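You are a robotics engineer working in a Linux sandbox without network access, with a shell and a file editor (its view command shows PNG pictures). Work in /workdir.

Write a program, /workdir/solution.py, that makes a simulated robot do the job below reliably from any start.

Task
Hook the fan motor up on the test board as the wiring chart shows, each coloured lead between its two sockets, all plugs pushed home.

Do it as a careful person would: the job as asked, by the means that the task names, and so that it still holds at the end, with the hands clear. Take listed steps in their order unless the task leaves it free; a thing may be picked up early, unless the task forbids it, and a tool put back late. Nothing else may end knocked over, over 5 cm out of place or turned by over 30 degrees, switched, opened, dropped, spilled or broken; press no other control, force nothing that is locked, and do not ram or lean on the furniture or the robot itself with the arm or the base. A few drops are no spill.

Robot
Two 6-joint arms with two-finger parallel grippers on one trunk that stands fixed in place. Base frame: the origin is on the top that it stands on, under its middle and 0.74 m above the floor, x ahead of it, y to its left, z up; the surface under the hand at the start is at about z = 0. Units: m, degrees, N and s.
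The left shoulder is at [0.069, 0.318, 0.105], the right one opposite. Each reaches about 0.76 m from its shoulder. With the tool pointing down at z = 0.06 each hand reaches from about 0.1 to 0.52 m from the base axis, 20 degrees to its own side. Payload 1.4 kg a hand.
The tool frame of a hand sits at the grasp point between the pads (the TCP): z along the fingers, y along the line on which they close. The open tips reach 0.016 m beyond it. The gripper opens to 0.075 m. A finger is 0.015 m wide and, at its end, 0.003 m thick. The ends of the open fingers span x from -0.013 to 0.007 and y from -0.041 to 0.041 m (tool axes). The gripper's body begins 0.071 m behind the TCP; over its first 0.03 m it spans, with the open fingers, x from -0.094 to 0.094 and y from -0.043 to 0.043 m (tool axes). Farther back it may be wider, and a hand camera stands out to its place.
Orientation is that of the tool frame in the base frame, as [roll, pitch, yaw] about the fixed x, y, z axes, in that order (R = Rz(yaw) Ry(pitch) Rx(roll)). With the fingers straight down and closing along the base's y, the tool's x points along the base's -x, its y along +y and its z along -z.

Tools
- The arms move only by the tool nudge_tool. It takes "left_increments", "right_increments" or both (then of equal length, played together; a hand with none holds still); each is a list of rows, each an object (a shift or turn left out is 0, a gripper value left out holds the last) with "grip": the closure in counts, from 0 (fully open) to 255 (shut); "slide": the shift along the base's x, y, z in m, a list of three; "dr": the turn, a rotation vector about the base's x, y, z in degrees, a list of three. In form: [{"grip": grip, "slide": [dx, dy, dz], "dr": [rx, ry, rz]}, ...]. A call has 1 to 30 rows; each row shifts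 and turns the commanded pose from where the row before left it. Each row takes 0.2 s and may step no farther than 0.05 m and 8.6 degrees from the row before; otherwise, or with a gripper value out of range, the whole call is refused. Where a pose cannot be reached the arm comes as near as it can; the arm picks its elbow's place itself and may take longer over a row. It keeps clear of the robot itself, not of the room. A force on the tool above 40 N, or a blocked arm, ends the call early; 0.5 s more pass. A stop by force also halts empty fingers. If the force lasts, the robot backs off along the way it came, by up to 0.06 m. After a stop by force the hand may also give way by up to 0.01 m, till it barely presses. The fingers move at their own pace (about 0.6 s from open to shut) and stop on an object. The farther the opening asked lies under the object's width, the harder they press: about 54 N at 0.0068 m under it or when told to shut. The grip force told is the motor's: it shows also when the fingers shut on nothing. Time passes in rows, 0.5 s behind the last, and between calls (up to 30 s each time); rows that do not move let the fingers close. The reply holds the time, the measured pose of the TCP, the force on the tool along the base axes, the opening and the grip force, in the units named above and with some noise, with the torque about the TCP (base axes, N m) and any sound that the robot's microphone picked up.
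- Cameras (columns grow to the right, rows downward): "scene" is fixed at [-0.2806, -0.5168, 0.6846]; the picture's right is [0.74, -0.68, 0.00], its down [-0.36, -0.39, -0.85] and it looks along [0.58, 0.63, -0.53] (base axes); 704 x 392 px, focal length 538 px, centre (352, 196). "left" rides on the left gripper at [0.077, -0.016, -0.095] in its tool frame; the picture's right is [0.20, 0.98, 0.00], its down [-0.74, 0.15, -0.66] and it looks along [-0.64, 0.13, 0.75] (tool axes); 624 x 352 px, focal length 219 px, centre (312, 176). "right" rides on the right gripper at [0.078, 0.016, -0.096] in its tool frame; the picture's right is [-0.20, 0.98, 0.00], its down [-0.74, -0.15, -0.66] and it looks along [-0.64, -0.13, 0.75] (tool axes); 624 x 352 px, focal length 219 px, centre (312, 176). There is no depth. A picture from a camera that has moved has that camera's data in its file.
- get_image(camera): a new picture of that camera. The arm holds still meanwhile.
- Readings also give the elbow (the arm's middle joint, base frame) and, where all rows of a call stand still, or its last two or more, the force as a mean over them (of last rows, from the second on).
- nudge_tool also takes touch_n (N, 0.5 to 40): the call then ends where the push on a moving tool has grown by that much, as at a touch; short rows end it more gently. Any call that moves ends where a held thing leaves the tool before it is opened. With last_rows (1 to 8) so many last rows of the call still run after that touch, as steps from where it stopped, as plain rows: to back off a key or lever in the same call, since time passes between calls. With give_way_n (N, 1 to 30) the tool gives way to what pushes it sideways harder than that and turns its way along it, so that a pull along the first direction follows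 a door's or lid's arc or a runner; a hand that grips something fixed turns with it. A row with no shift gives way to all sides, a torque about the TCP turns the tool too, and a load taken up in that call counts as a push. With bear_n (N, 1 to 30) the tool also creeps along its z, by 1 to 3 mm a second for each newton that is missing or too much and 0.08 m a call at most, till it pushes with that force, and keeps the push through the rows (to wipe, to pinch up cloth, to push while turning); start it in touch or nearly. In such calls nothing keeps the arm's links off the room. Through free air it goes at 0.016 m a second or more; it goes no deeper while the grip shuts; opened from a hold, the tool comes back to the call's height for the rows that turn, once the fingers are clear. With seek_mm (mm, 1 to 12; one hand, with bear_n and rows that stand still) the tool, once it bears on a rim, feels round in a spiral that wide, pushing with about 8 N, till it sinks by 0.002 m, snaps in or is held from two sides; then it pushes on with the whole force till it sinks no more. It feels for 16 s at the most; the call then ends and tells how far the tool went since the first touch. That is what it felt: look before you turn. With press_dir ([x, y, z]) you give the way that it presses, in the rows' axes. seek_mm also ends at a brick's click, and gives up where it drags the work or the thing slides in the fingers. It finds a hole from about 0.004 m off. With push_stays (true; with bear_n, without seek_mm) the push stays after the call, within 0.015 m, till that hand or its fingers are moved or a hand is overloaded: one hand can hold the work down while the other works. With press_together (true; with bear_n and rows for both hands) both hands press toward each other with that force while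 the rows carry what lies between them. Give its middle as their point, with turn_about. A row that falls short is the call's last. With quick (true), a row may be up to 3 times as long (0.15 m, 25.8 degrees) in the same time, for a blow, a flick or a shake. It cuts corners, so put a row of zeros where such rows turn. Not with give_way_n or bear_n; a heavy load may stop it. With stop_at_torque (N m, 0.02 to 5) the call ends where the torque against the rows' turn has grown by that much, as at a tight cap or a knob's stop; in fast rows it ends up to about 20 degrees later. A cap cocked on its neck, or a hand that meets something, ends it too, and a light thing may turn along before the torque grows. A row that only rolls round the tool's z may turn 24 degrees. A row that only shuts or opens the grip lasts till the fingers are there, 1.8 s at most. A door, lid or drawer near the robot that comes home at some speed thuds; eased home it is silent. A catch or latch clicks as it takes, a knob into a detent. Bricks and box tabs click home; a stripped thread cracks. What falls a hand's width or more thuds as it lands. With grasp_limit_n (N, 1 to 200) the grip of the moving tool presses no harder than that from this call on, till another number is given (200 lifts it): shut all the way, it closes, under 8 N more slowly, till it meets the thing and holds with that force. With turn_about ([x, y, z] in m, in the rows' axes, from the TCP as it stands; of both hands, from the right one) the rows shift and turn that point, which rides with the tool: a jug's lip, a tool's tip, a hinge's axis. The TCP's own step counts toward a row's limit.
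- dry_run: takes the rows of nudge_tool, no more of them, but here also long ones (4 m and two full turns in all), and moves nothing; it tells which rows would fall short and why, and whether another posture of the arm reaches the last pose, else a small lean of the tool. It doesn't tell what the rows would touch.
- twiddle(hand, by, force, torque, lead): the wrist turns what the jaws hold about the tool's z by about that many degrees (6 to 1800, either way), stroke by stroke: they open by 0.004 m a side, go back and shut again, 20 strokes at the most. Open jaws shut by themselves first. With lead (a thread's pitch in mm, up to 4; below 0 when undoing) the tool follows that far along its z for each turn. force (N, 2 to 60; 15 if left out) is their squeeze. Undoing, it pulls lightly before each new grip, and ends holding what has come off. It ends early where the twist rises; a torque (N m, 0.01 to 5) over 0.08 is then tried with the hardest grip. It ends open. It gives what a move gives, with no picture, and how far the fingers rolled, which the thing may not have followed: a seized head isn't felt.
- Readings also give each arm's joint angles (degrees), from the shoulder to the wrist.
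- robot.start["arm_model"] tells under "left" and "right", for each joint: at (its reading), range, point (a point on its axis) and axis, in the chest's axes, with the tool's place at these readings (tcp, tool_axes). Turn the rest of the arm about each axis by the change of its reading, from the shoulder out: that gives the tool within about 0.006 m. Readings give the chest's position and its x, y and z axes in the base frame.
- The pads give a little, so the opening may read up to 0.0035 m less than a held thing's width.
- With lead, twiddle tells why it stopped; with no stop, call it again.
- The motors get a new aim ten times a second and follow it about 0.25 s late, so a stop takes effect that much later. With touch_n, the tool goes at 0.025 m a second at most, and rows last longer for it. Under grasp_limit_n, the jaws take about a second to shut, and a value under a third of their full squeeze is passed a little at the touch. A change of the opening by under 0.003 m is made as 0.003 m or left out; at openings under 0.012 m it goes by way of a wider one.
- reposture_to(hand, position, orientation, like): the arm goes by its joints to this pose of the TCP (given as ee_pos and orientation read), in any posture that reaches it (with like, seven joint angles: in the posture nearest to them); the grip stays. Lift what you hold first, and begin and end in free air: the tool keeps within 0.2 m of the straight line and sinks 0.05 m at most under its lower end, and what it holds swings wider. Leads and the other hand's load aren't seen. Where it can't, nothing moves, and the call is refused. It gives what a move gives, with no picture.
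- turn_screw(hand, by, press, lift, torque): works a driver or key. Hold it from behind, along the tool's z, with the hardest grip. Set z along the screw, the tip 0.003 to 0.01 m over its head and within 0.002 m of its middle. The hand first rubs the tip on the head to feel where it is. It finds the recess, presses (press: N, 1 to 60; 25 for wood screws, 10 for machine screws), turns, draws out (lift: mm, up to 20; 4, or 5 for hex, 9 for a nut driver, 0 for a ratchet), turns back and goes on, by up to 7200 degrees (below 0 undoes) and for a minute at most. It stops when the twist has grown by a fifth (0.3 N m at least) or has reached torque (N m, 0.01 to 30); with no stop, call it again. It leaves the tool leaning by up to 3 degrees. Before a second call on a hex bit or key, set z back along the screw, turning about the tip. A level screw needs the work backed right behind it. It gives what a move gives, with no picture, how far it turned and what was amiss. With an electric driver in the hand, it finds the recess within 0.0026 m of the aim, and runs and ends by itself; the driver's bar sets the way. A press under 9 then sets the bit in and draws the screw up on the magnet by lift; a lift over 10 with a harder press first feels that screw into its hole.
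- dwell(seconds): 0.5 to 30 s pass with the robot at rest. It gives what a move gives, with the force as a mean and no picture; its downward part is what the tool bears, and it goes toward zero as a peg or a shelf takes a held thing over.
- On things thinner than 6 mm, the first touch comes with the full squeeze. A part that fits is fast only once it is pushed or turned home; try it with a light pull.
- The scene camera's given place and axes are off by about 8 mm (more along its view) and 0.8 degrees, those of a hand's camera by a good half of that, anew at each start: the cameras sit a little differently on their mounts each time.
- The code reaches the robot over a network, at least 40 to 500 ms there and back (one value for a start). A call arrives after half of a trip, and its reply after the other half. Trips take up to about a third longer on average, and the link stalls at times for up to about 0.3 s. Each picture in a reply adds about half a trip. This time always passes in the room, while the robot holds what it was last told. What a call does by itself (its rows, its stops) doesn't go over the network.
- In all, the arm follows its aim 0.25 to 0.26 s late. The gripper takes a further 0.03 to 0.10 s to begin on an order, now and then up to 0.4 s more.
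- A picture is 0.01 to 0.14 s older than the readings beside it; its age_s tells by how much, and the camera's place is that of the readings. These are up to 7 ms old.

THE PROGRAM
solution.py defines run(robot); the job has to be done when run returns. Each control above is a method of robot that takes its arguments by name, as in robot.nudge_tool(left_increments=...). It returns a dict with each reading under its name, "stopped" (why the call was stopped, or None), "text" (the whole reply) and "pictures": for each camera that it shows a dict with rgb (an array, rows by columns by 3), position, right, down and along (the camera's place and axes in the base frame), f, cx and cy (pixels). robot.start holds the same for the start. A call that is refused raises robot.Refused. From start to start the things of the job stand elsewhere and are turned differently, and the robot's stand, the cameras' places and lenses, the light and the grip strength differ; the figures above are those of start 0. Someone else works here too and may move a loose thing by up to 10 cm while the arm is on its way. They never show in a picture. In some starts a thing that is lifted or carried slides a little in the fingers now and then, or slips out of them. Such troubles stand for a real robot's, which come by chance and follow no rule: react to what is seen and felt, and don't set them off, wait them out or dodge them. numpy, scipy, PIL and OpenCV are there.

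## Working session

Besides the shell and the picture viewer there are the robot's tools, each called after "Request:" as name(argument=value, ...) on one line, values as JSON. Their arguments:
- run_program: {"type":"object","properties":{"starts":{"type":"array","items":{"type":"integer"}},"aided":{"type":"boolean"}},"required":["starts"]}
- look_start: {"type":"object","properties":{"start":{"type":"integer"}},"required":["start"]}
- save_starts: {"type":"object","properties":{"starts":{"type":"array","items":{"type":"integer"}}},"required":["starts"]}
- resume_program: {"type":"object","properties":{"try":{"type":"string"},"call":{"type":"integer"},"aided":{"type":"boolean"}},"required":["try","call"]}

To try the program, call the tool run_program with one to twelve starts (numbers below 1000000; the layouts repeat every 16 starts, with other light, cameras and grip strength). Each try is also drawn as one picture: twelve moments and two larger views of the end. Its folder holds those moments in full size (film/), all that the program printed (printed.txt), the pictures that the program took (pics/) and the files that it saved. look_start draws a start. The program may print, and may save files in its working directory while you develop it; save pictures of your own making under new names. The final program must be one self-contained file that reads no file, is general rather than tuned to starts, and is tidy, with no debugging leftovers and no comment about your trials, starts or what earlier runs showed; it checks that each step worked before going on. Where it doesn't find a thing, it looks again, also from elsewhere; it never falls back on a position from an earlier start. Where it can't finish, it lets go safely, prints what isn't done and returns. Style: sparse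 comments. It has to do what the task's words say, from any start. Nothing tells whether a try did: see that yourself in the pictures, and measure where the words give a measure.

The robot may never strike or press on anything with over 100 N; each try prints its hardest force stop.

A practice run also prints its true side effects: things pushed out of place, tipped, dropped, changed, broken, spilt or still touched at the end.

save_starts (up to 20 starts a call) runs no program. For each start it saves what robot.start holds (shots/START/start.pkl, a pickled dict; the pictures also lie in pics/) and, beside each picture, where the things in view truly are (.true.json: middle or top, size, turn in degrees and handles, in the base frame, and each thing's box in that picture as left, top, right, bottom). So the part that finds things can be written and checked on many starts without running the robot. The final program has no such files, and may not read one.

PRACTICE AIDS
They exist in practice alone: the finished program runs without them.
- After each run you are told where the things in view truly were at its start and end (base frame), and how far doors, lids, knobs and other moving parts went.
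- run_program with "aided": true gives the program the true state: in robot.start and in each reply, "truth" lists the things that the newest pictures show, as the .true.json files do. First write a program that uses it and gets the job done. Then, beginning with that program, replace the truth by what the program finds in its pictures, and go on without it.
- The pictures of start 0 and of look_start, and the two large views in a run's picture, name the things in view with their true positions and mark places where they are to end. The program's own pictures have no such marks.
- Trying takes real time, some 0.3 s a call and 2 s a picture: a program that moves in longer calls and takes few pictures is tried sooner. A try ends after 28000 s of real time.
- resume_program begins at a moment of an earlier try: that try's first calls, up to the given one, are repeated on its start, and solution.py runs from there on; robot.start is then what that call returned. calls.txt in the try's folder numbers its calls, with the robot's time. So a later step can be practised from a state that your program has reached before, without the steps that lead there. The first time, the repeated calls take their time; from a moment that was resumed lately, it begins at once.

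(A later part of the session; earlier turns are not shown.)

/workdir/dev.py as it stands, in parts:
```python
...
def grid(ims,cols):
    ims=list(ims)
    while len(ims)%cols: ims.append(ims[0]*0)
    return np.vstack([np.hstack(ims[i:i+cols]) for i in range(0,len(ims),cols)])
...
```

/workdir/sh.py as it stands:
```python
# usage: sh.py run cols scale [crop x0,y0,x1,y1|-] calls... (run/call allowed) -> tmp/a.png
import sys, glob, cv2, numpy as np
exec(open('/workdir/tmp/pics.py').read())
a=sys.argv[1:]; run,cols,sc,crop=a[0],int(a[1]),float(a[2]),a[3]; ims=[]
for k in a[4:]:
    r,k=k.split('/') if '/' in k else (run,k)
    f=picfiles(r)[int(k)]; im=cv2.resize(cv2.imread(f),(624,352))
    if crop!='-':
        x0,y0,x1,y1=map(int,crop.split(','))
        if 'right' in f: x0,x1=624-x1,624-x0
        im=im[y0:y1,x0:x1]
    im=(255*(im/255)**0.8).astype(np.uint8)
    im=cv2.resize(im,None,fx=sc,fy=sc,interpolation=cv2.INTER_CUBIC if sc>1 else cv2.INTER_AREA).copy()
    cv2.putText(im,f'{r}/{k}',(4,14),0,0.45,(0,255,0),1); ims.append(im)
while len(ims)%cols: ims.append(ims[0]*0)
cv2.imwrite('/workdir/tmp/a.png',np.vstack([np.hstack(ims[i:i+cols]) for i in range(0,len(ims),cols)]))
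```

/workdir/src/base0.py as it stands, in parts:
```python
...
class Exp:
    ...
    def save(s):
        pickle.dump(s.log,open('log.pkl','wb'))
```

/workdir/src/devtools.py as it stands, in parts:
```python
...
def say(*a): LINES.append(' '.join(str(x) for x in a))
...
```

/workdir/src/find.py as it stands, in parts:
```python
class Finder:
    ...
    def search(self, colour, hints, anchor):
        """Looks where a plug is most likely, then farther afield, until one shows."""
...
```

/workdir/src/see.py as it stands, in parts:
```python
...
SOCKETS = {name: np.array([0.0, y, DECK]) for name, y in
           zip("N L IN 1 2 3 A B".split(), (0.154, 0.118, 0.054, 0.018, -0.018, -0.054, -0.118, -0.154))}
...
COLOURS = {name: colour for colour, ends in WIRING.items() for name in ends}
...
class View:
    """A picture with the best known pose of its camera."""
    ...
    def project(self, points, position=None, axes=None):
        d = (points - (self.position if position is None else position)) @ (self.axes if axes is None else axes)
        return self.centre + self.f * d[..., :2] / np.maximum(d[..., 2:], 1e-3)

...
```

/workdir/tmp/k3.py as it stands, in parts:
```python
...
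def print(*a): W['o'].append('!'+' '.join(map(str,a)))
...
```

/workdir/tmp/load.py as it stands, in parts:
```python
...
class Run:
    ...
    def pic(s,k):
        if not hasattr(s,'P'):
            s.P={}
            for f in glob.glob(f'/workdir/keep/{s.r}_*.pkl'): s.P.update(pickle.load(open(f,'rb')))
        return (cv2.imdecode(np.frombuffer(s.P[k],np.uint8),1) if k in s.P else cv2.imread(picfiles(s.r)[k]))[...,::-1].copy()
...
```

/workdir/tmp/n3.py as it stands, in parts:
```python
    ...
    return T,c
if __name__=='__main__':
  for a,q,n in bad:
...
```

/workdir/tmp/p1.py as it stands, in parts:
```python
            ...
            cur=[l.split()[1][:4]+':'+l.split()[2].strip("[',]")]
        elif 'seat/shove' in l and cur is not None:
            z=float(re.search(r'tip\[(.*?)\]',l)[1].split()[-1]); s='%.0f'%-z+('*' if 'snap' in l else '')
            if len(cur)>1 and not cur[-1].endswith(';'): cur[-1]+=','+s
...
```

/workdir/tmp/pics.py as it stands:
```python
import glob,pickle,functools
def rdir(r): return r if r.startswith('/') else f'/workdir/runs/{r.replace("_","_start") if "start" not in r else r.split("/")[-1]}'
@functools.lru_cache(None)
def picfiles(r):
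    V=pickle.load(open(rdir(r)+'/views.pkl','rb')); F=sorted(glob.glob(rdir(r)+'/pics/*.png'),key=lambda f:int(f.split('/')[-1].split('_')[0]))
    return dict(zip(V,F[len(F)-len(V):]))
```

View /workdir/tmp/a.png

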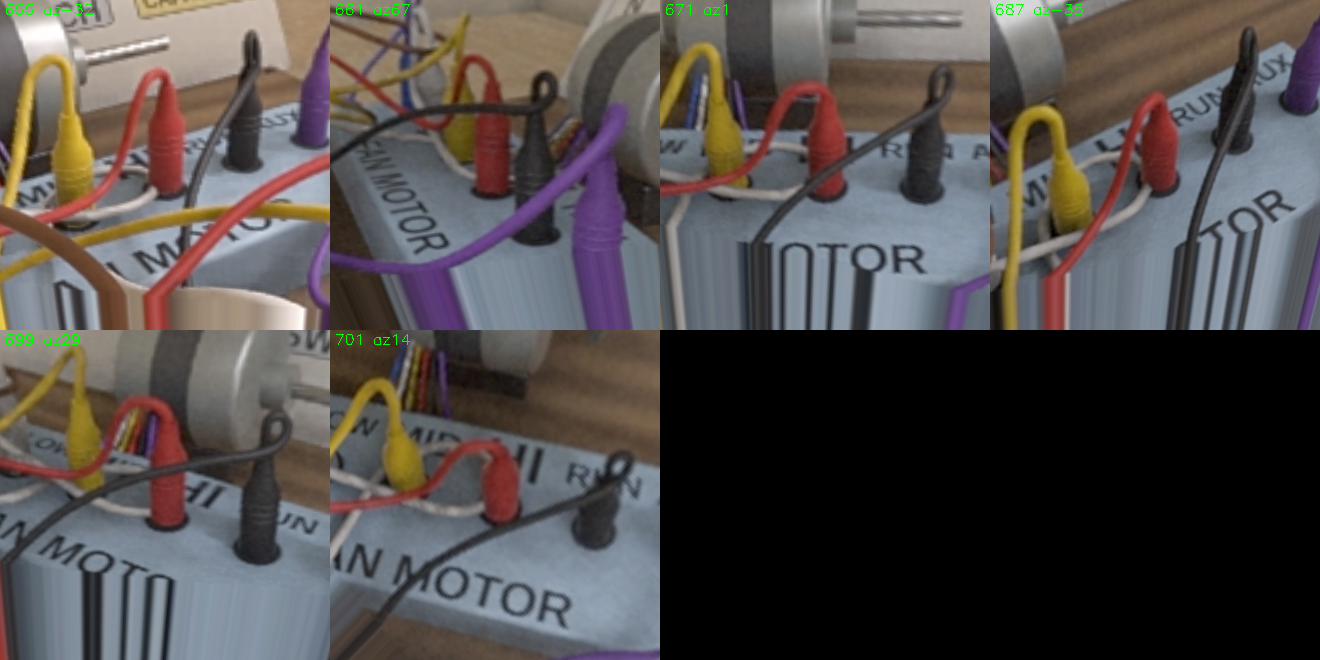

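```bash
cd /workdir && cat tmp/s.sh; sh tmp/s.sh 033_start192 422 446 150; python3 - <<'E'
exec(open('/workdir/tmp/load.py').read())
for n,a,b in (('033_192',416,463),('033_199',96,365),('033_206',542,613)):
    r=Run(n); print(n,[(k,v['who'].split('/')[-2]) for k,v in r.V.items() if a<k<b and 'sight' in v['who']])
E
```

```text
# s.sh RUN from to
awk -v a=$2 -v b=$3 '/^#/{n=substr($1,2)+0} n>=a && n<=b' runs/$1/say.txt | sed -E 's/ +/ /g; s/\[ /[/g; s/ r\[[^]]*\]//; s/^(#[0-9]+) [0-9.]+ /\1 /' | cut -c1-${4:-150}
#423 l fetch/travel n26 p[-148 310 67] e[-1.8 -1. 0. ] F[-1.5 -1.4 1.3] op 0.0749 
#424 look l fetch/look
 known blue ['[-152 312 7] yaw 158 pitch -0 s0.83']
 plan [-152 312 7] yaw 158 pitch -0 s0.83 -> left cost 0.83 phi 57 open 0.035 to COM
#425 l fetch/take n6 p[-150 309 33] e[-0.9 -1.2 -0.6] F[3.2 1.3 2.1] op 0.0349 
#426 l fetch/take n4 p[-149 309 17] e[-1.9 -0.1 5.1] F[-1.9 0.3 4.7] op 0.0349 
#427 l take/shut/persist n0 p[-150 308 17] e[-3.1 -1.4 4.9] F[-1.1 -0.6 4. ] op 0.0119 
 wall [0.032 0.138 0. ]
#429 l pivot/carry/travel n27 p[64 137 62] e[0.6 0.1 -0.1] F[-2.1 -1. 2. ] op 0.0119 
#430 l connect/pivot n0 p[63 137 61] e[-0.2 -0. -1.1] F[-0.3 -0.9 1.2] op 0.0126 
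#431 l connect/pivot n11 p[39 136 66] e[21.3 0.9 3.1] F[5.3 -0.1 0.9] op 0.0126 
#432 l connect/pivot n0 p[39 136 66] e[21.2 0.9 3.1] F[5.8 1.3 -0.1] op 0.0119 
#433 l connect/pivot n9 p[30 139 85] e[19.2 1.5 7.8] F[4.5 0.2 2.8] op 0.0119 
 GAUGE T [9.5 0. 43. ] phi 11.5
#434 l connect/pivot n2 p[34 138 85] e[-1.4 -0.8 6.2] F[-6. 0. 0.7] op 0.0119 
 FACE 82 outlet 1 mate at 149
#436 l approach/carry/travel n29 p[109 83 107] e[-0.1 -2.7 1.2] F[2.9 0.2 2.5] op 0.0119 tip[-8.8 -1.6 17.2] 
#437 look l approach/sight
#438 l approach/land n7 p[107 86 85] e[0.4 -0.5 3. ] F[-2.7 0.9 2.4] op 0.0119 tip[-10.7 1.3 -5.3] 
#439 l approach/land n7 p[109 86 84] e[2.3 -0.5 7.7] F[2. 1.4 8.9] op 0.0119 tip[-8.7 1.3 -0.6] 
 T [8.4 0. 37.3] phi 11.5 socket corr [-0.5 0.1 -0. ]
#440 l enter/land n7 p[117 85 84] e[1.5 -0.3 8.7] F[3.3 1. 9.3] op 0.0119 tip[-0.7 0.3 0.2] 
#441 l enter/wiggle n8 p[117 83 85] e[0.7 -0.1 7.6] F[3.1 0. 9.3] op 0.0119 tip[-0.6 -0.9 0.3] 
#442 l enter/land n7 p[118 88 84] e[1.9 -0. 8.5] F[3.8 0.1 9.3] op 0.0119 tip[0.3 3.4 0. ] 
#443 l enter/wiggle n8 p[118 86 84] e[1.9 2.1 7.6] F[2.3 1. 6.8] op 0.0119 tip[0.6 1.7 0.2] 
#444 l enter/land n7 p[118 84 84] e[1.7 1.1 8.3] F[3.1 2.4 10. ] op 0.0119 tip[-0. -0.6 -0.1] 
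#445 l enter/wiggle n8 p[118 81 85] e[1.3 2.3 7.7] F[6.8 1.3 8.9] op 0.0119 tip[0.2 -3.3 0.3] 
#446 l enter/land n7 p[117 85 84] e[2.4 -0.4 8.5] F[3.1 0.2 10.5] op 0.0119 tip[-0.6 0.5 0. ] 
033_192 [(437, 'approach')]
033_199 [(118, 'approach'), (131, 'approach'), (169, 'straddle'), (179, 'straddle'), (189, 'straddle'), (246, 'approach'), (282, 'approach'), (295, 'straddle'), (308, 'approach'), (337, 'approach')]
033_206 [(564, 'approach'), (585, 'approach')]
```

```bash
cd /workdir && python3 sh.py 033_192 3 2.2 190,60,450,290 437 033_199/118 033_199/131 033_199/246 033_199/337 033_206/585; grep -E "GAUGE|   T |SEATED" runs/033_start199/say.txt | head -24 | cut -c1-80
```

```text
   GAUGE T [ 9.7  0.  40.3] phi 26.1
   T [ 9.9  0.  40.8] phi 26.1 socket corr [ 1.   0.3 -0. ]
   SEATED T [ 7.6 -0.8 39.8] phi 25.8 side 0.1
   GAUGE T [ 3.1  0.  43.7] phi 0.3
   T [ 3.1  0.  44.6] phi 0.3 socket corr [ 0.9  0.8 -0. ]
   SEATED T [ 0.9  0.8 54.8] phi -0.2 side 0.1
   T [ 5.7  0.6 45.4] phi 0.3 socket corr [ 1.   0.7 -0. ]
   GAUGE T [-8.7  0.  40.7] phi -24.6
   GAUGE T [ 3.8  0.  43.7] phi 0.3
   T [ 3.8  0.  43.7] phi 0.3 socket corr [0.8 0.7 0. ]
   SEATED T [22.5 -1.2 36. ] phi 3.4 side -0.7
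   T [ 5.5  0.  41.8] phi 15.5 socket corr [ 0.5 -0.1 -0. ]
   SEATED T [ 4.3  1.1 41.7] phi 14.5 side -0.2
   GAUGE T [ 4.8  0.  39.7] phi 28.6
   T [ 6.7  0.  43. ] phi 28.6 socket corr [ 1.   1.4 -0. ]
   GAUGE T [ 8.8  0.  41.5] phi 20.9
   T [ 9.9  0.  44.4] phi 20.9 socket corr [ 0.7  1.  -0. ]
   SEATED T [ 3.1 -1.1 44.8] phi 19.2 side -0.2
   GAUGE T [ 8.5  0.  41. ] phi 23.5
   T [ 8.7  0.  41.4] phi 23.5 socket corr [ 0.4 -1.6 -0. ]
   SEATED T [ 4.7  1.3 41.7] phi 22.6 side -0.1
   GAUGE T [12.2  0.  39.9] phi 27.8
   T [11.1  0.  37.9] phi 27.8 socket corr [ 0.8  0.5 -0. ]
   SEATED T [11.  -1.2 35.3] phi 28.2 side 0.0
```

View /workdir/tmp/a.png

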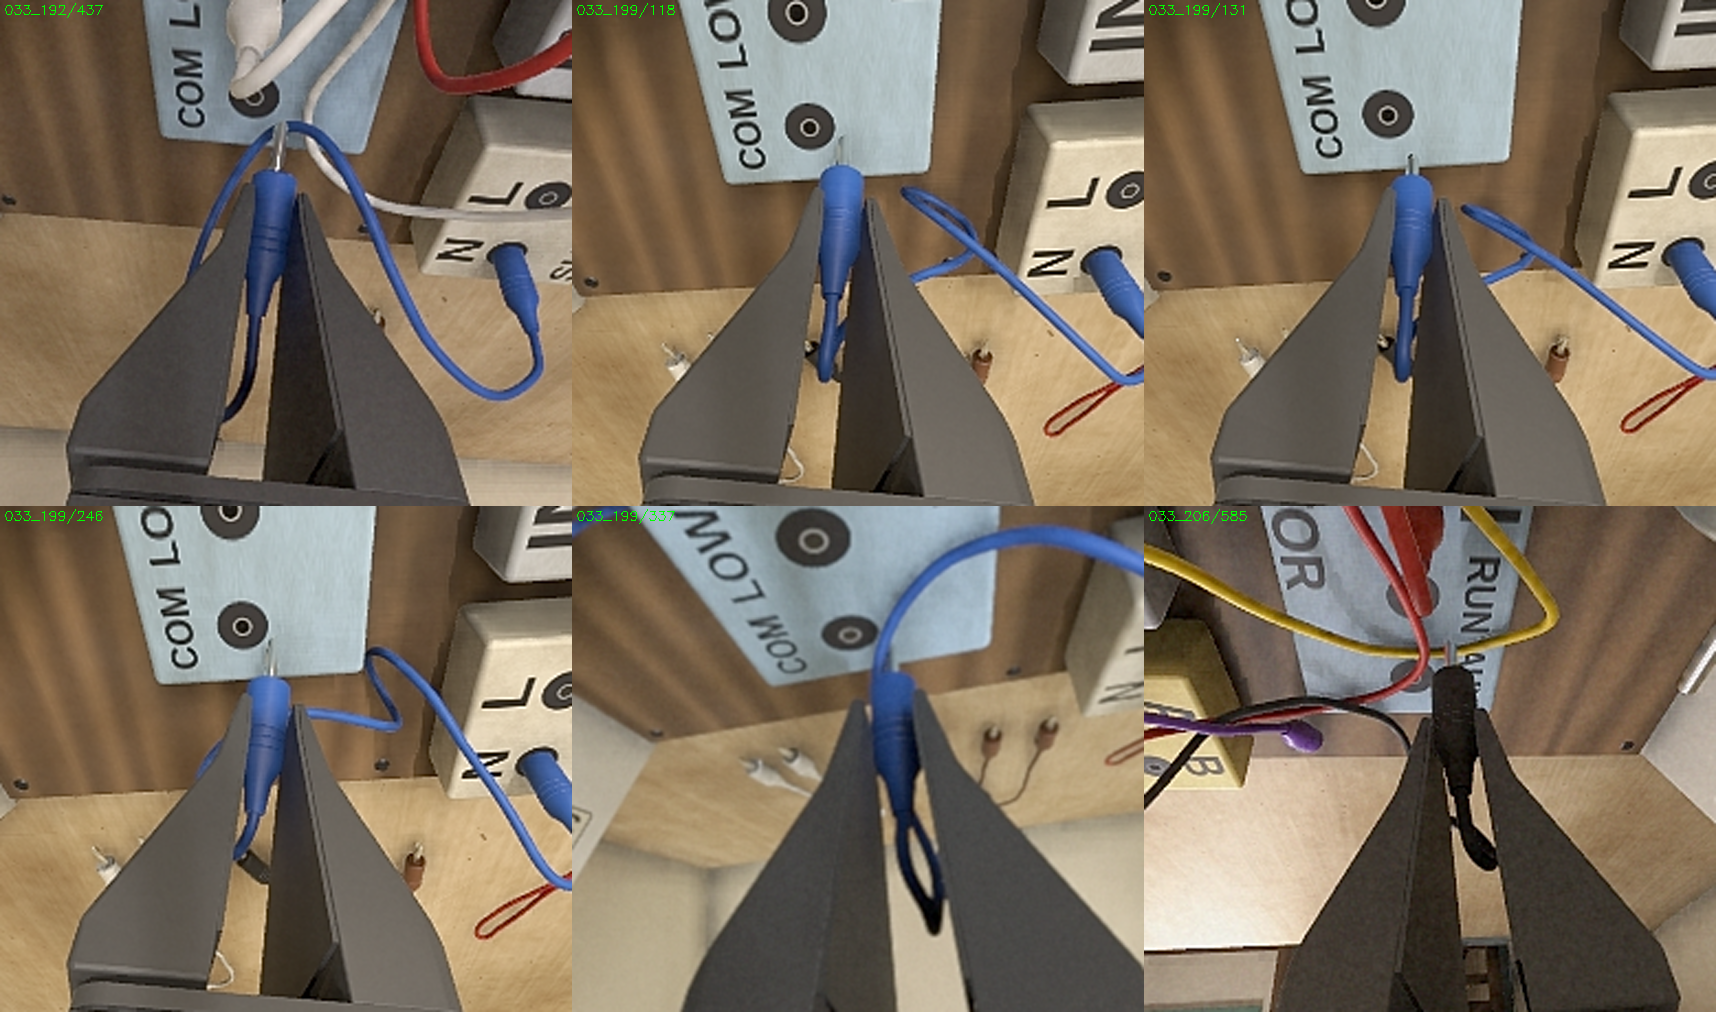

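```bash
cd /workdir && cat > tmp/p2.py <<'E'
import sys; exec(open('/workdir/tmp/load.py').read())
import re
def goes(run):
    out=[]
    for d in sorted(glob.glob(f'/workdir/runs/{run}_start*')):
        n=run+'_'+d.split('start')[-1]; cur=None; k=0; name=None
        for l in open(d+'/say.txt'):
            if l.startswith('====='): k=0; name=l.split()[2] if 'TAKE' in l else None
            elif ' plan ' in l and ' to ' in l: name=l.split()[-1]
            elif 'FACE' in l: h=float(l.split()[1]); o=int(l.split()[3])
            elif 'approach/sight' in l: cur=dict(run=n,call=int(l[1:].split()[0]),k=k,z=[],snap=False,name=name,h=h,outlet=o,lift=None); k+=1; out.append(cur)
            elif 'seat/shove' in l and cur and not cur['snap']:
                cur['z'].append(-float(re.search(r'tip\[(.*?)\]',l)[1].split()[-1])); cur['snap']|='snap' in l
            elif 'LIFT' in l and cur and cur['lift'] is None: cur['lift']=(float(l.split()[2]),float(l.split()[3][1:]))
    return out
if __name__=='__main__':
    G=goes(sys.argv[1]); bad=[g for g in G if g['z'] and not g['snap'] and g['z'][-1]>15.5]
    print(len(G),len(bad)); ims=[]; R={}
    for g in bad[int(sys.argv[2]):int(sys.argv[3])]:
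        r=R.setdefault(g['run'],None) or R.__setitem__(g['run'],Run(g['run'])) or R[g['run']]
        im=r.pic(g['call'])[10:270,170:454]; im=cv2.resize((255*(im/255)**.8).astype(np.uint8),None,fx=1.4,fy=1.4,interpolation=cv2.INTER_CUBIC)
        cv2.putText(im,'%s/%d %s k%d %s'%(g['run'][4:],g['call'],g['name'],g['k'],','.join('%.0f'%z for z in g['z'])),(4,14),0,.5,(0,255,0),1); ims.append(im)
    save('/workdir/tmp/a.png',grid(ims,5))
E
python3 tmp/p2.py 033 0 15
```

```text
216 31
```

View /workdir/tmp/a.png

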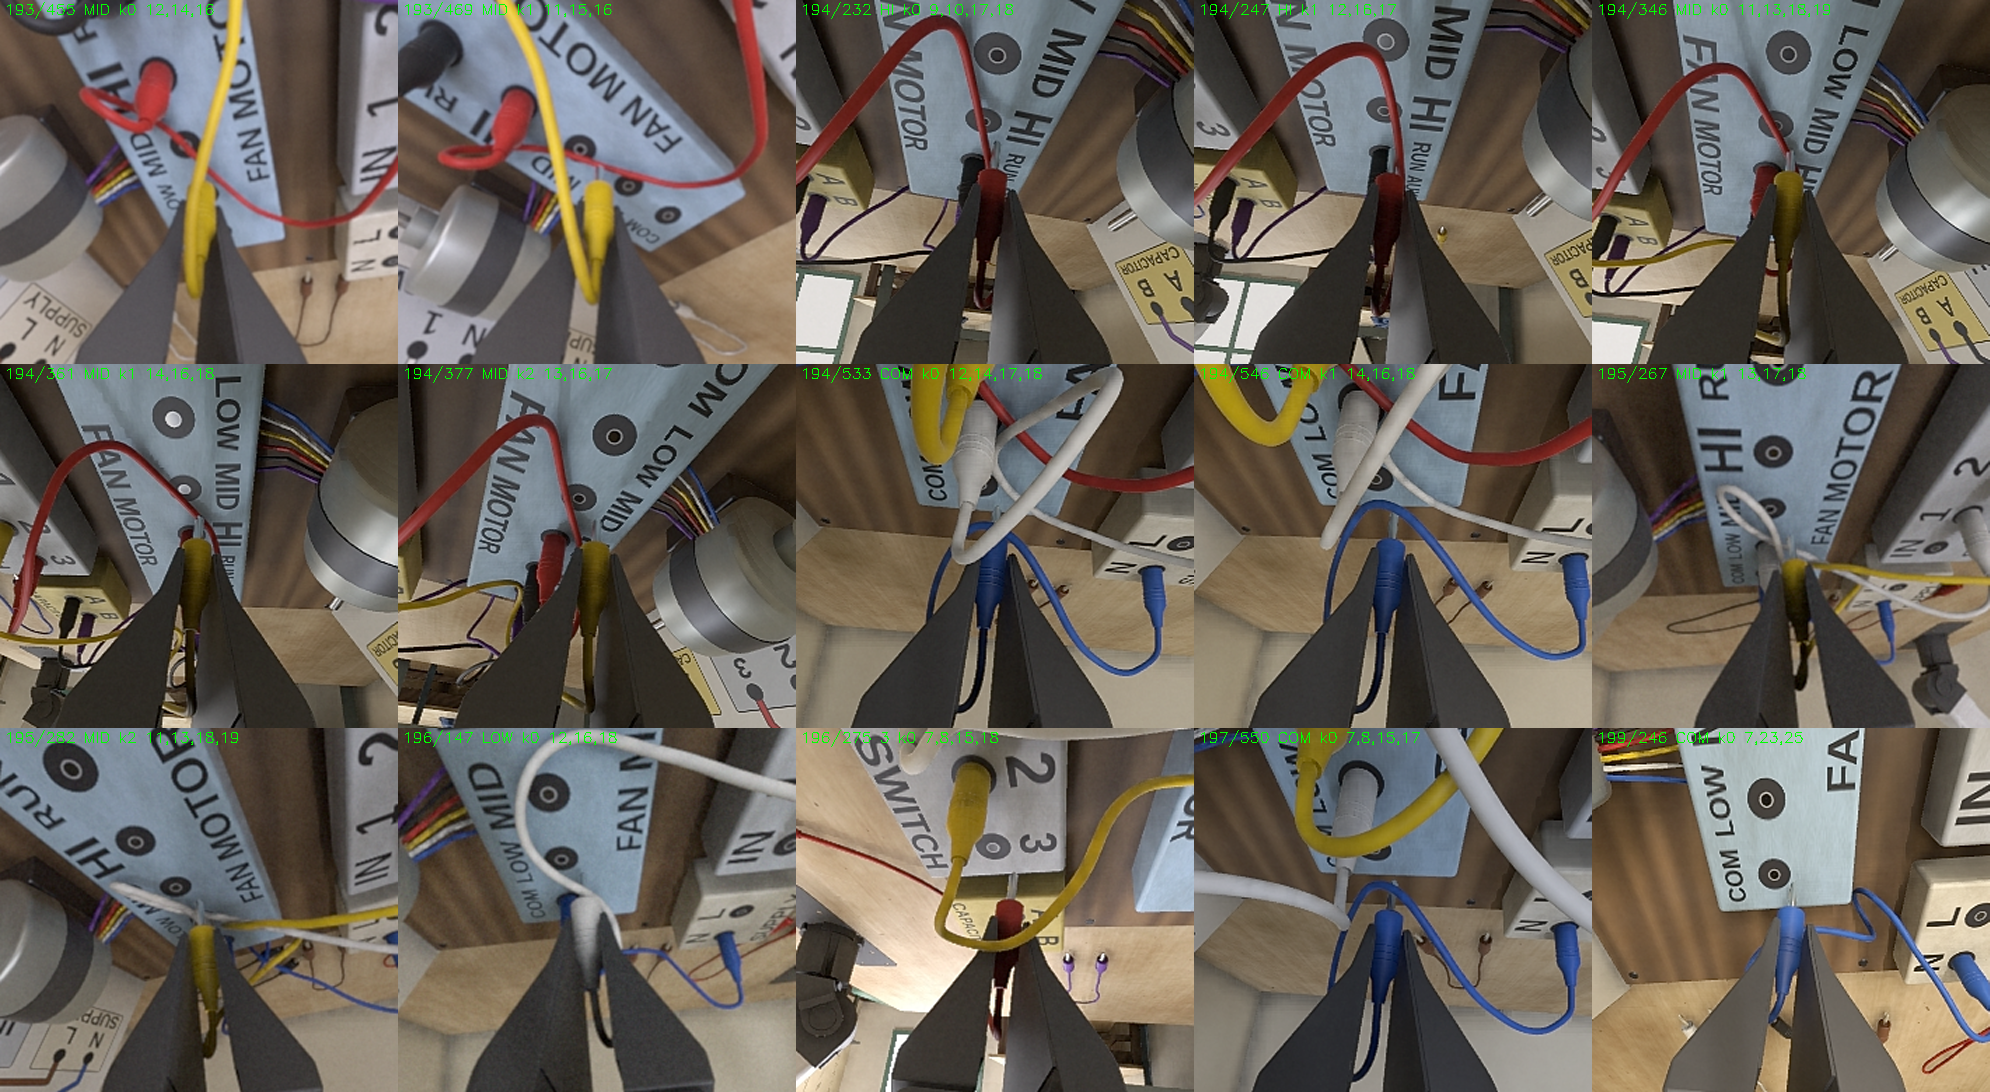

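```bash
cd /workdir && cat > tmp/p3.py <<'E'
import sys; __name__='x'; exec(open('/workdir/tmp/p2.py').read())
from collections import defaultdict
S=defaultdict(list); L=defaultdict(list)
for run in ('031','033'):
    for d in sorted(glob.glob(f'/workdir/runs/{run}_start*')):
        for e in pickle.load(open(d+'/events.pkl','rb')):
            if e['kind']=='reviewed':
                for n,(l,w) in e['result'].items():
                    if w>.5 and l<.0015: S[COLOURS[n],SOCKETS[n][0]>0].append(1000*l)
            if e['kind']=='opened' and e['weight']>.3 and e['lift']<.0016: L[COLOURS[e['socket']],SOCKETS[e['socket']][0]>0].append(1000*e['lift'])
for k in sorted(S): print(k[0],'far' if k[1] else 'near','survey %.2f+-%.2f n%d max %.1f | leave %.2f+-%.2f n%d'%(np.mean(S[k]),np.std(S[k]),len(S[k]),max(S[k]),np.mean(L[k]),np.std(L[k]),len(L[k])))
G=goes('031')+goes('033')
for st in (1,2,3,4,5):
    g=[x for x in G if x['snap'] and len(x['z'])==st and x['lift']]
    print(st,len(g),'seen',sum(x['lift'][1]>.3 for x in g),[(x['run'][4:],x['name'],[round(z) for z in x['z']],x['lift'][0]) for x in g if x['lift'][1]>.3 and x['lift'][0]>1.1])
E
python3 tmp/p3.py
```

```text
black near survey 0.06+-0.50 n30 max 1.0 | leave 0.45+-0.51 n25
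black far survey 0.03+-0.53 n30 max 0.9 | leave -0.01+-0.73 n20
blue near survey 0.12+-0.23 n29 max 0.6 | leave 0.26+-0.34 n24
blue far survey 0.47+-0.18 n30 max 0.8 | leave 0.35+-0.22 n12
brown near survey 0.40+-0.37 n59 max 1.2 | leave 0.57+-0.37 n38
purple near survey -0.18+-0.27 n30 max 0.5 | leave 0.23+-0.70 n24
purple far survey 0.34+-0.15 n30 max 0.6 | leave 0.44+-0.24 n18
red near survey 0.10+-0.28 n30 max 0.7 | leave 0.54+-0.29 n29
red far survey -0.10+-0.47 n29 max 1.2 | leave 0.42+-0.42 n20
white near survey 0.24+-0.24 n30 max 1.3 | leave 0.30+-0.26 n24
white far survey 0.30+-0.13 n25 max 0.6 | leave 0.28+-0.30 n19
yellow near survey 0.26+-0.24 n30 max 0.8 | leave 0.47+-0.31 n23
yellow far survey -0.09+-0.33 n27 max 0.6 | leave 0.38+-0.36 n17
1 7 seen 4 []
2 184 seen 154 [('157', 'A', [12, 18], 1.5), ('206', 'B', [12, 18], 1.2)]
3 159 seen 123 [('157', 'N', [12, 16, 17], 4.0), ('161', 'RUN', [7, 8, 19], 7.0), ('195', 'MID', [12, 16, 18], 3.8), ('204', 'RUN', [12, 12, 19], 1.2)]
4 13 seen 8 [('195', 'HI', [11, 12, 18, 20], 1.2)]
5 0 seen 0 []
```

```bash
cd /workdir && cat > tmp/p4.py <<'E'
import sys; __name__='x'; exec(open('/workdir/tmp/p2.py').read())
G=goes('031')+goes('033')
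g=[x for x in G if x['snap'] and len(x['z'])>=3 and x['lift']]
for lo,hi in ((0,11),(11,13),(13,14),(14,15),(15,15.5),(15.5,16),(16,17),(17,30)):
    s=[x for x in g if lo<=x['z'][-2]<hi]; print(lo,hi,len(s),'nosnap',sum(1 for x in G if not x['snap'] and len(x['z'])>=3 and lo<=x['z'][1]<hi),sorted(x['lift'][0] for x in s if x['lift'][1]>.3)[-12:],'unseen',sum(x['lift'][1]<=.3 for x in s))
E
python3 tmp/p4.py; sh tmp/s.sh 033_start204 57 80 170;  sh tmp/s.sh 033_start206 994 1012 170
```

```text
0 11 60 nosnap 28 [0.5, 0.8, 0.8, 0.8, 0.8, 0.8, 0.8, 0.8, 0.8, 1.0, 1.0, 7.0] unseen 12
11 13 36 nosnap 7 [0.5, 0.5, 0.5, 0.5, 0.8, 0.8, 0.8, 1.0, 1.0, 1.0, 1.0, 1.2] unseen 9
13 14 30 nosnap 6 [0.5, 0.5, 0.5, 0.8, 0.8, 0.8, 0.8, 1.0, 1.0, 1.0, 1.0, 1.0] unseen 3
14 15 12 nosnap 19 [-0.2, 0.0, 0.2, 0.5, 0.8, 0.8] unseen 6
15 15.5 9 nosnap 8 [-0.2, -0.2, 0.2, 0.5, 0.8, 0.8] unseen 3
15.5 16 9 nosnap 10 [0.0, 0.0, 0.0, 0.5, 0.8, 0.8, 3.8, 4.0] unseen 1
16 17 10 nosnap 20 [0.0, 0.2, 0.2, 0.2, 0.2, 0.5] unseen 4
17 30 6 nosnap 5 [0.8, 0.8, 1.2] unseen 3
#57 r enter/land n7 p[-1 -165 91] e[2.8 5.7 12.8] F[4.1 3.1 7.1] op 0.0112 tip[-1.7 -1.7 0.3] 
#58 r enter/wiggle n8 p[0 -160 89] e[1.7 8.2 9.2] F[0.7 0.5 2.4] op 0.0109 tip[-0.9 4. -1.3] 
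#59 r enter/land n7 p[-1 -163 89] e[1.7 5.7 11.1] F[2.9 3.1 5. ] op 0.0109 tip[-1.7 -0.5 -1.5] 
#60 r enter/wiggle n8 p[1 -159 86] e[1.4 8.1 5.9] F[-0.3 -1.2 1. ] op 0.0111 tip[-0.2 3.8 -4.7] 
#61 r seat/shove n2 p[0 -155 81] e[8.1 21.5 27.7] F[-1.7 0.3 7.1] op 0.0111 tip[-0.7 4.4 -8.9] 
#62 r seat/shove n2 p[0 -158 70] e[0. 0. 0.] F[3.7 3.9 1.4] op 0.0 tip[-0.4 0.5 -20.5] ['stops so far: 1, the hardest at 40 N', 'stopped in row 2 (right hand): the force 
SETBACK shove the right arm stopped: stopped in row 2 (right hand): the force on the tool passed its limit at 40 N (the readings are from after the stop); the commanded p
PRINT the right arm stopped: stopped in row 2 (right hand): the force on the tool passed its limit at 40 N (the readings are from after the stop); the commanded pose is n
#63 r pull/shove n2 p[3 -155 77] e[-1.4 -1.7 -6.5] F[-0.3 -0.7 -2.5] op 0.0 tip[2.2 4.6 -13.1] ['stops so far: 1, the hardest at 40 N']
#64 r pull/shove n2 p[8 -145 104] e[-0. -0.6 -4.1] F[5.2 5.2 0.2] op 0.0 tip[9.9 17.7 14. ] ['stops so far: 1, the hardest at 40 N']
#65 r pull/let_go/release n1 p[8 -145 103] e[0.1 -0.5 -0.8] F[-4.4 -4. -3.8] op 0.0 tip[9.8 17.2 13.2] ['stops so far: 1, the hardest at 40 N']
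#66 r pull/let_go/release n0 p[8 -144 103] e[-0.2 0.3 -0.3] F[1.5 3.1 0. ] op 0.026 tip[9.6 18.1 13.6] ['stops so far: 1, the hardest at 40 N']
#69 r pull/let_go n3 p[9 -169 144] e[2.6 1.3 -2.1] F[1.5 2.5 -1.7] op 0.026 ['stops so far: 1, the hardest at 40 N']
SETBACK pull the plug did not come out of socket B
PRINT the plug did not come out of socket B
===== TAKE B
 FACE -128 outlet 1 mate at 159
#70 r travel/park/travel n14 p[29 -478 378] e[-2.9 0.4 2.3] F[0.3 1.2 3. ] op 0.026 ['stops so far: 1, the hardest at 40 N']
#74 l grasp/straddle/travel n35 p[13 -137 119] e[1.7 1.1 -0.2] F[-0.9 1.6 0.3] op 0.0255 ['stops so far: 1, the hardest at 40 N']
#75 look l grasp/straddle/sight
#76 l grasp/straddle n7 p[3 -149 71] e[0.5 1. 0.4] F[1.7 0.4 2.5] op 0.0255 ['stops so far: 1, the hardest at 40 N']
#77 l grasp/shut/persist n0 p[2 -150 70] e[-0.6 0.2 -1.1] F[-0.1 0.7 1.1] op 0.0 ['stops so far: 1, the hardest at 40 N']
#78 l grasp/shut n0 p[2 -150 70] e[-0.4 0.4 -1.2] F[-1.4 1.4 0.5] op 0.026 ['stops so far: 1, the hardest at 40 N']
SETBACK grasp the fingers did not shut on a plug
PRINT the fingers did not shut on a plug
===== purple ['B', 'AUX'] cpu 12
#80 l travel/park/travel n38 p[-316 407 439] e[2. 0.4 -1.3] F[2. -0.5 -7.3] op 0.026 ['stops so far: 1, the hardest at 40 N']
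#994 r mend/shove n11 p[123 0 65] e[10.9 7. 30. ] F[6.3 1. 13.5] op 0.0125 tip[-1.4 -2.5 -21.2] 
#995 r leave/release n1 p[123 0 67] e[0.6 -0.5 1.8] F[8.8 5.4 6.8] op 0.0125 tip[-1.1 -1.8 -19.4] 
#996 r leave/release n0 p[123 0 67] e[0.5 -1. 1.9] F[1.5 1.1 0.2] op 0.0264 tip[-1.2 -2.3 -19.3] 
#997 look r mend/leave
 LIFT MID 1.5 w0.00
#998 r leave/shut/persist n0 p[124 -1 67] e[1.3 -1.7 1.7] F[-0.3 0.1 1.4] op 0.0119 tip[-0.4 -3.1 -19.6] 
#999 r pull/shove n2 p[123 -1 67] e[-2.5 -4.1 -11. ] F[2. 0.3 -2. ] op 0.0119 tip[-0.6 -3.4 -18.8] 
#1000 r pull/shove n2 p[123 -2 68] e[-5.6 -7.5 -22.9] F[-0.2 -1.7 -6.1] op 0.0119 tip[-0.5 -3.9 -18.1] 
#1001 r pull/shove n11 p[124 -2 71] e[-7.6 -10.1 -32.8] F[1.5 1.7 -8.9] op 0.0116 tip[0.7 -4.1 -15.4] 
#1002 r pull/shove n11 p[125 -2 74] e[-9.7 -12.8 -44.7] F[6.5 3.8 -8.3] op 0.0116 tip[1. -4.3 -12.4] 
#1003 r pull/shove n11 p[120 -5 102] e[-16.9 -18.3 -34.7] F[6.7 2. -4.7] op 0.002 tip[-2.4 -6.6 16.3] ['heard: pop']
#1004 r pull/let_go/release n1 p[116 -6 98] e[-3.9 -2. -4.2] F[5. 2.6 1.5] op 0.002 tip[-7.5 -8.3 12.1] 
#1005 r pull/let_go/release n0 p[115 -6 97] e[-4.9 -1.7 -5.4] F[2.9 1.2 2.5] op 0.0261 tip[-8.8 -8.1 10.9] 
#1006 r pull/let_go n3 p[119 -17 140] e[-5. -2.2 -11.1] F[3.6 2.8 0.9] op 0.0261 
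SETBACK pull the plug did not come out of socket MID
PRINT the plug did not come out of socket MID
===== TAKE MID
 FACE 120 outlet 1 mate at -166
#1007 r grasp/straddle/travel n1 p[124 -17 167] e[-0.5 -1.9 -2.6] F[8.7 6.5 5.2] op 0.0261 
#1008 r grasp/straddle/travel n3 p[126 -6 118] e[-2.5 -0.4 -1.3] F[-2.2 -3. 0. ] op 0.0261 
#1009 look r grasp/straddle/sight
#1010 r grasp/straddle n7 p[118 4 69] e[-2.8 -3.8 -1.6] F[6.9 1.4 3.8] op 0.0261 
#1011 r grasp/shut/persist n0 p[116 3 66] e[-4.3 -4.8 -4.7] F[3.4 1.1 1.9] op 0.0017 
#1012 r grasp/shut n0 p[115 2 66] e[-5.5 -5.4 -5.1] F[3.2 1.3 2.2] op 0.0257 
SETBACK grasp the fingers did not shut on a plug
PRINT the fingers did not shut on a plug
===== yellow ['MID'] cpu 133
```

```bash
cd /workdir && cat tmp/plot.py | head -30; cat > tmp/p5.py <<'E'
import sys; __name__='x'; exec(open('/workdir/tmp/p2.py').read())
D=[]
for run in ('030','031','033'):
    G={(g['run'],g['call']):g for g in goes(run)}
    for d in sorted(glob.glob(f'/workdir/runs/{run}_start*')):
        n=run+'_'+d.split('start')[-1]; r=Run(n); cur=None
        for e in r.E:
            if e['kind'] in('connect','regrip'): cur=None
            if e['kind']=='pivot': a0=e['angle']
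            if e['kind']=='gauge':
                ks=[k for (m,k) in G if m==n and k>e['call']]
                cur=dict(run=n,a0=np.degrees(a0),g=np.degrees(e['angle']),gT=1000*e['tip'],side=e['side'],colour=e['colour'],wall=e['wall'],lands=0,**{k:v for k,v in G[n,min(ks)].items() if k!='run'}) if ks else None
            if e['kind']=='land' and cur: cur['lands']+=1
            if e['kind']=='entered' and cur:
                cur.update(T=1000*e['T'],guess=1000*e['guess'],ok=e['ok'],op=r.log[e['call']][2][cur['side']+'_opening'],view=r.V[cur['call']]); 
                try: cur['pic']=r.pic(cur['call'])
                except Exception: cur['pic']=None
                D.append(cur); cur=None
pickle.dump(D,open('/workdir/keep/inhand.pkl','wb'))
print(len(D),sum(d['pic'] is not None for d in D))
print([(d['run'],d['name'],round(d['op']*1e4),d['snap']) for d in D if d['op']<.0115])
E
python3 tmp/p5.py
```

```text
import numpy as np,cv2
def plots(P,cols=3,W=420,H=330):
    ims=[]
    for title,pts in P.items():
        im=np.full((H,W,3),255,np.uint8); xy=np.array([p[:2] for p in pts],float); lo,hi=np.percentile(xy,.5,0),np.percentile(xy,99.5,0); lo,hi=lo-.06*(hi-lo),hi+.06*(hi-lo)
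        f=lambda x,y:(int(35+(W-40)*np.clip((x-lo[0])/(hi[0]-lo[0]),0,1)),int(H-20-(H-40)*np.clip((y-lo[1])/(hi[1]-lo[1]),0,1)))
        for a in (0,1):
            st=min((s*10.**e for e in range(-3,4) for s in(1,2,5)),key=lambda s:abs((hi[a]-lo[a])/s-6))
            for v in np.arange(np.ceil(lo[a]/st)*st,hi[a],st):
                p,q=(f(v,lo[1]),f(v,hi[1])) if a==0 else (f(lo[0],v),f(hi[0],v)); cv2.line(im,p,q,(220,220,220)); cv2.putText(im,'%g'%round(v,3),(p[0]-8,H-5) if a==0 else (0,p[1]+4),0,.4,(0,0,0))
        for x,y,c,*m in pts:
            c=dict(g=(0,170,0),r=(0,0,255),b=(255,0,0),k=(0,0,0),m=(255,0,255))[c]
            cv2.drawMarker(im,f(x,y),c,cv2.MARKER_TILTED_CROSS,7) if m and m[0] else cv2.circle(im,f(x,y),2+(c!=(0,170,0)),c,-1)
        cv2.putText(im,title,(40,13),0,.45,(0,0,0)); ims.append(im)
    ims+=[ims[0]*0+255]*(-len(ims)%cols); cv2.imwrite('/workdir/tmp/a.png',np.vstack([np.hstack(ims[i:i+cols]) for i in range(0,len(ims),cols)]))
527 527
[('030_140', 'AUX', 113, True), ('031_152', 'N', 114, True), ('031_157', 'HI', 112, True), ('031_158', 'AUX', 113, False), ('031_161', 'RUN', 114, False), ('031_161', 'RUN', 114, False), ('031_161', 'HI', 114, True), ('031_161', 'MID', 114, True), ('031_161', 'LOW', 114, True), ('033_192', 'HI', 112, True), ('033_196', 'MID', 114, True), ('033_204', 'B', 111, False), ('033_206', 'MID', 112, False)]
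```

```bash
cd /workdir && cat src/see.py | head -75; cat > tmp/p6.py <<'E'
import sys; exec(open('/workdir/tmp/load.py').read())
D=pickle.load(open('/workdir/keep/inhand.pkl','rb'))
def mkview(d):
    v=View.__new__(View); v.__dict__.update(d['view']); v.rgb=d['pic']; v.log=np.log(v.rgb.astype(np.float32)+8); return v
def crop(d,plugs=(),S=4):
    v=mkview(d); p,R=v.tool; c=v.project(p+R@[0,0,.012]).astype(int); o=c-[26,52]
    im=cv2.resize((255*(v.rgb[o[1]:o[1]+112,o[0]:o[0]+52]/255)**.65).astype(np.uint8),None,fx=S,fy=S,interpolation=cv2.INTER_CUBIC)
    for pts,col in plugs:
        for uv in (pts-o)*S: cv2.circle(im,tuple(uv.round().astype(int).tolist()),1,col,-1)
    cv2.putText(im,'g%.0f '%d['g']+','.join('%.0f'%z for z in d['z']),(2,12),0,.45,(0,255,0),1); return im
if __name__=='__main__':
    save('/workdir/tmp/a.png',grid([crop(d) for d in D[3::19][:27]],9))
E
python3 tmp/p6.py
```

```text
DECK = 0.046
SOCKETS = {name: np.array([0.0, y, DECK]) for name, y in
           zip("N L IN 1 2 3 A B".split(), (0.154, 0.118, 0.054, 0.018, -0.018, -0.054, -0.118, -0.154))}
SOCKETS.update({name: np.array([0.118, 0.084 - 0.036 * i, DECK])
                for i, name in enumerate("COM LOW MID HI RUN AUX".split())})
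WIRING = {"blue": ("N", "COM"), "brown": ("L", "IN"), "white": ("1", "LOW"), "yellow": ("2", "MID"),
          "red": ("3", "HI"), "black": ("A", "RUN"), "purple": ("B", "AUX")}  # as on the chart
COLOURS = {name: colour for colour, ends in WIRING.items() for name in ends}
MATES = {a: b for ends in WIRING.values() for a, b in (ends, ends[::-1])}
SOCKET_XYZ = np.array(list(SOCKETS.values()))
SOCKET_TINT = np.array([-0.15] * 2 + [0.0] * 4 + [-0.9] * 2 + [0.33] * 6)


def blur(image, sigma):
    return cv2.GaussianBlur(image, (0, 0), sigma)


class View:
    """A picture with the best known pose of its camera."""

    def __init__(self, picture, position=None, axes=None):
        self.rgb = picture["rgb"]
        self.f, self.centre = picture["f"], np.array([picture["cx"], picture["cy"]])
        given = Rotation.from_matrix(np.c_[picture["right"], picture["down"], picture["along"]]).as_matrix()
        self.position = np.array(picture["position"], float) if position is None else position
        self.axes = given if axes is None else axes
        self.log = np.log(self.rgb.astype(np.float32) + 8)

    def project(self, points, position=None, axes=None):
        d = (points - (self.position if position is None else position)) @ (self.axes if axes is None else axes)
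        return self.centre + self.f * d[..., :2] / np.maximum(d[..., 2:], 1e-3)

    def ray(self, uv):
        uv = np.asarray(uv, float)
        return np.concatenate([(uv - self.centre) / self.f, np.ones_like(uv[..., :1])], -1) @ self.axes.T

    def on_plane(self, uv, z):
        d = self.ray(uv)
        return self.position + d * (z - self.position[2]) / d[..., 2:]

    def shows(self, points, margin=2):
        uv = self.project(points)
        return ((uv > margin) & (uv < np.array(self.rgb.shape[1::-1]) - margin)).all(-1)

    def sample(self, image, points):
        uv = np.clip(self.project(points) * len(image) / len(self.rgb) - 0.5, -1e3, 1e4).astype(np.float32)
        return cv2.remap(image, uv[..., 0], uv[..., 1], cv2.INTER_LINEAR, borderMode=cv2.BORDER_REPLICATE)


def plane_grid(x0, x1, y0, y1, z, step):
    return np.stack(np.broadcast_arrays(np.arange(x0, x1, step)[:, None], np.arange(y0, y1, step)[None], z), -1)


def ring(inner, outer, angle=0.0, spread=4.0):
    y, x = np.mgrid[-13:14, -13:14]
    r = np.hypot(x, y)
    k = np.clip(r - inner + 0.5, 0, 1) * np.clip(outer - r + 0.5, 0, 1) * (abs(wrap(np.arctan2(y, x) - angle)) < spread)
    return (k / k.sum()).astype(np.float32)


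DISC_SECTORS = [ring(9.8, 11.8, a, 0.5) - ring(4.5, 6.8, a, 0.6) for a in np.arange(8) * math.pi / 4]


def disc_maps(view, grid):
    """On a millimetre grid: how much each spot looks like a socket's dark disc, and the tint round it."""
    flat = view.sample(view.log, grid)
    grey = flat.mean(2)
    sectors = np.sort([cv2.filter2D(grey, -1, k) for k in DISC_SECTORS], 0)
    seen = cv2.erode(view.shows(grid).astype(np.uint8), np.ones((21, 21), np.uint8))
    tint = cv2.filter2D(flat[..., 2] - flat[..., 0], -1, ring(9.8, 11.8))
    return np.minimum(1.5 * sectors[0], sectors[2]) * seen, tint
```

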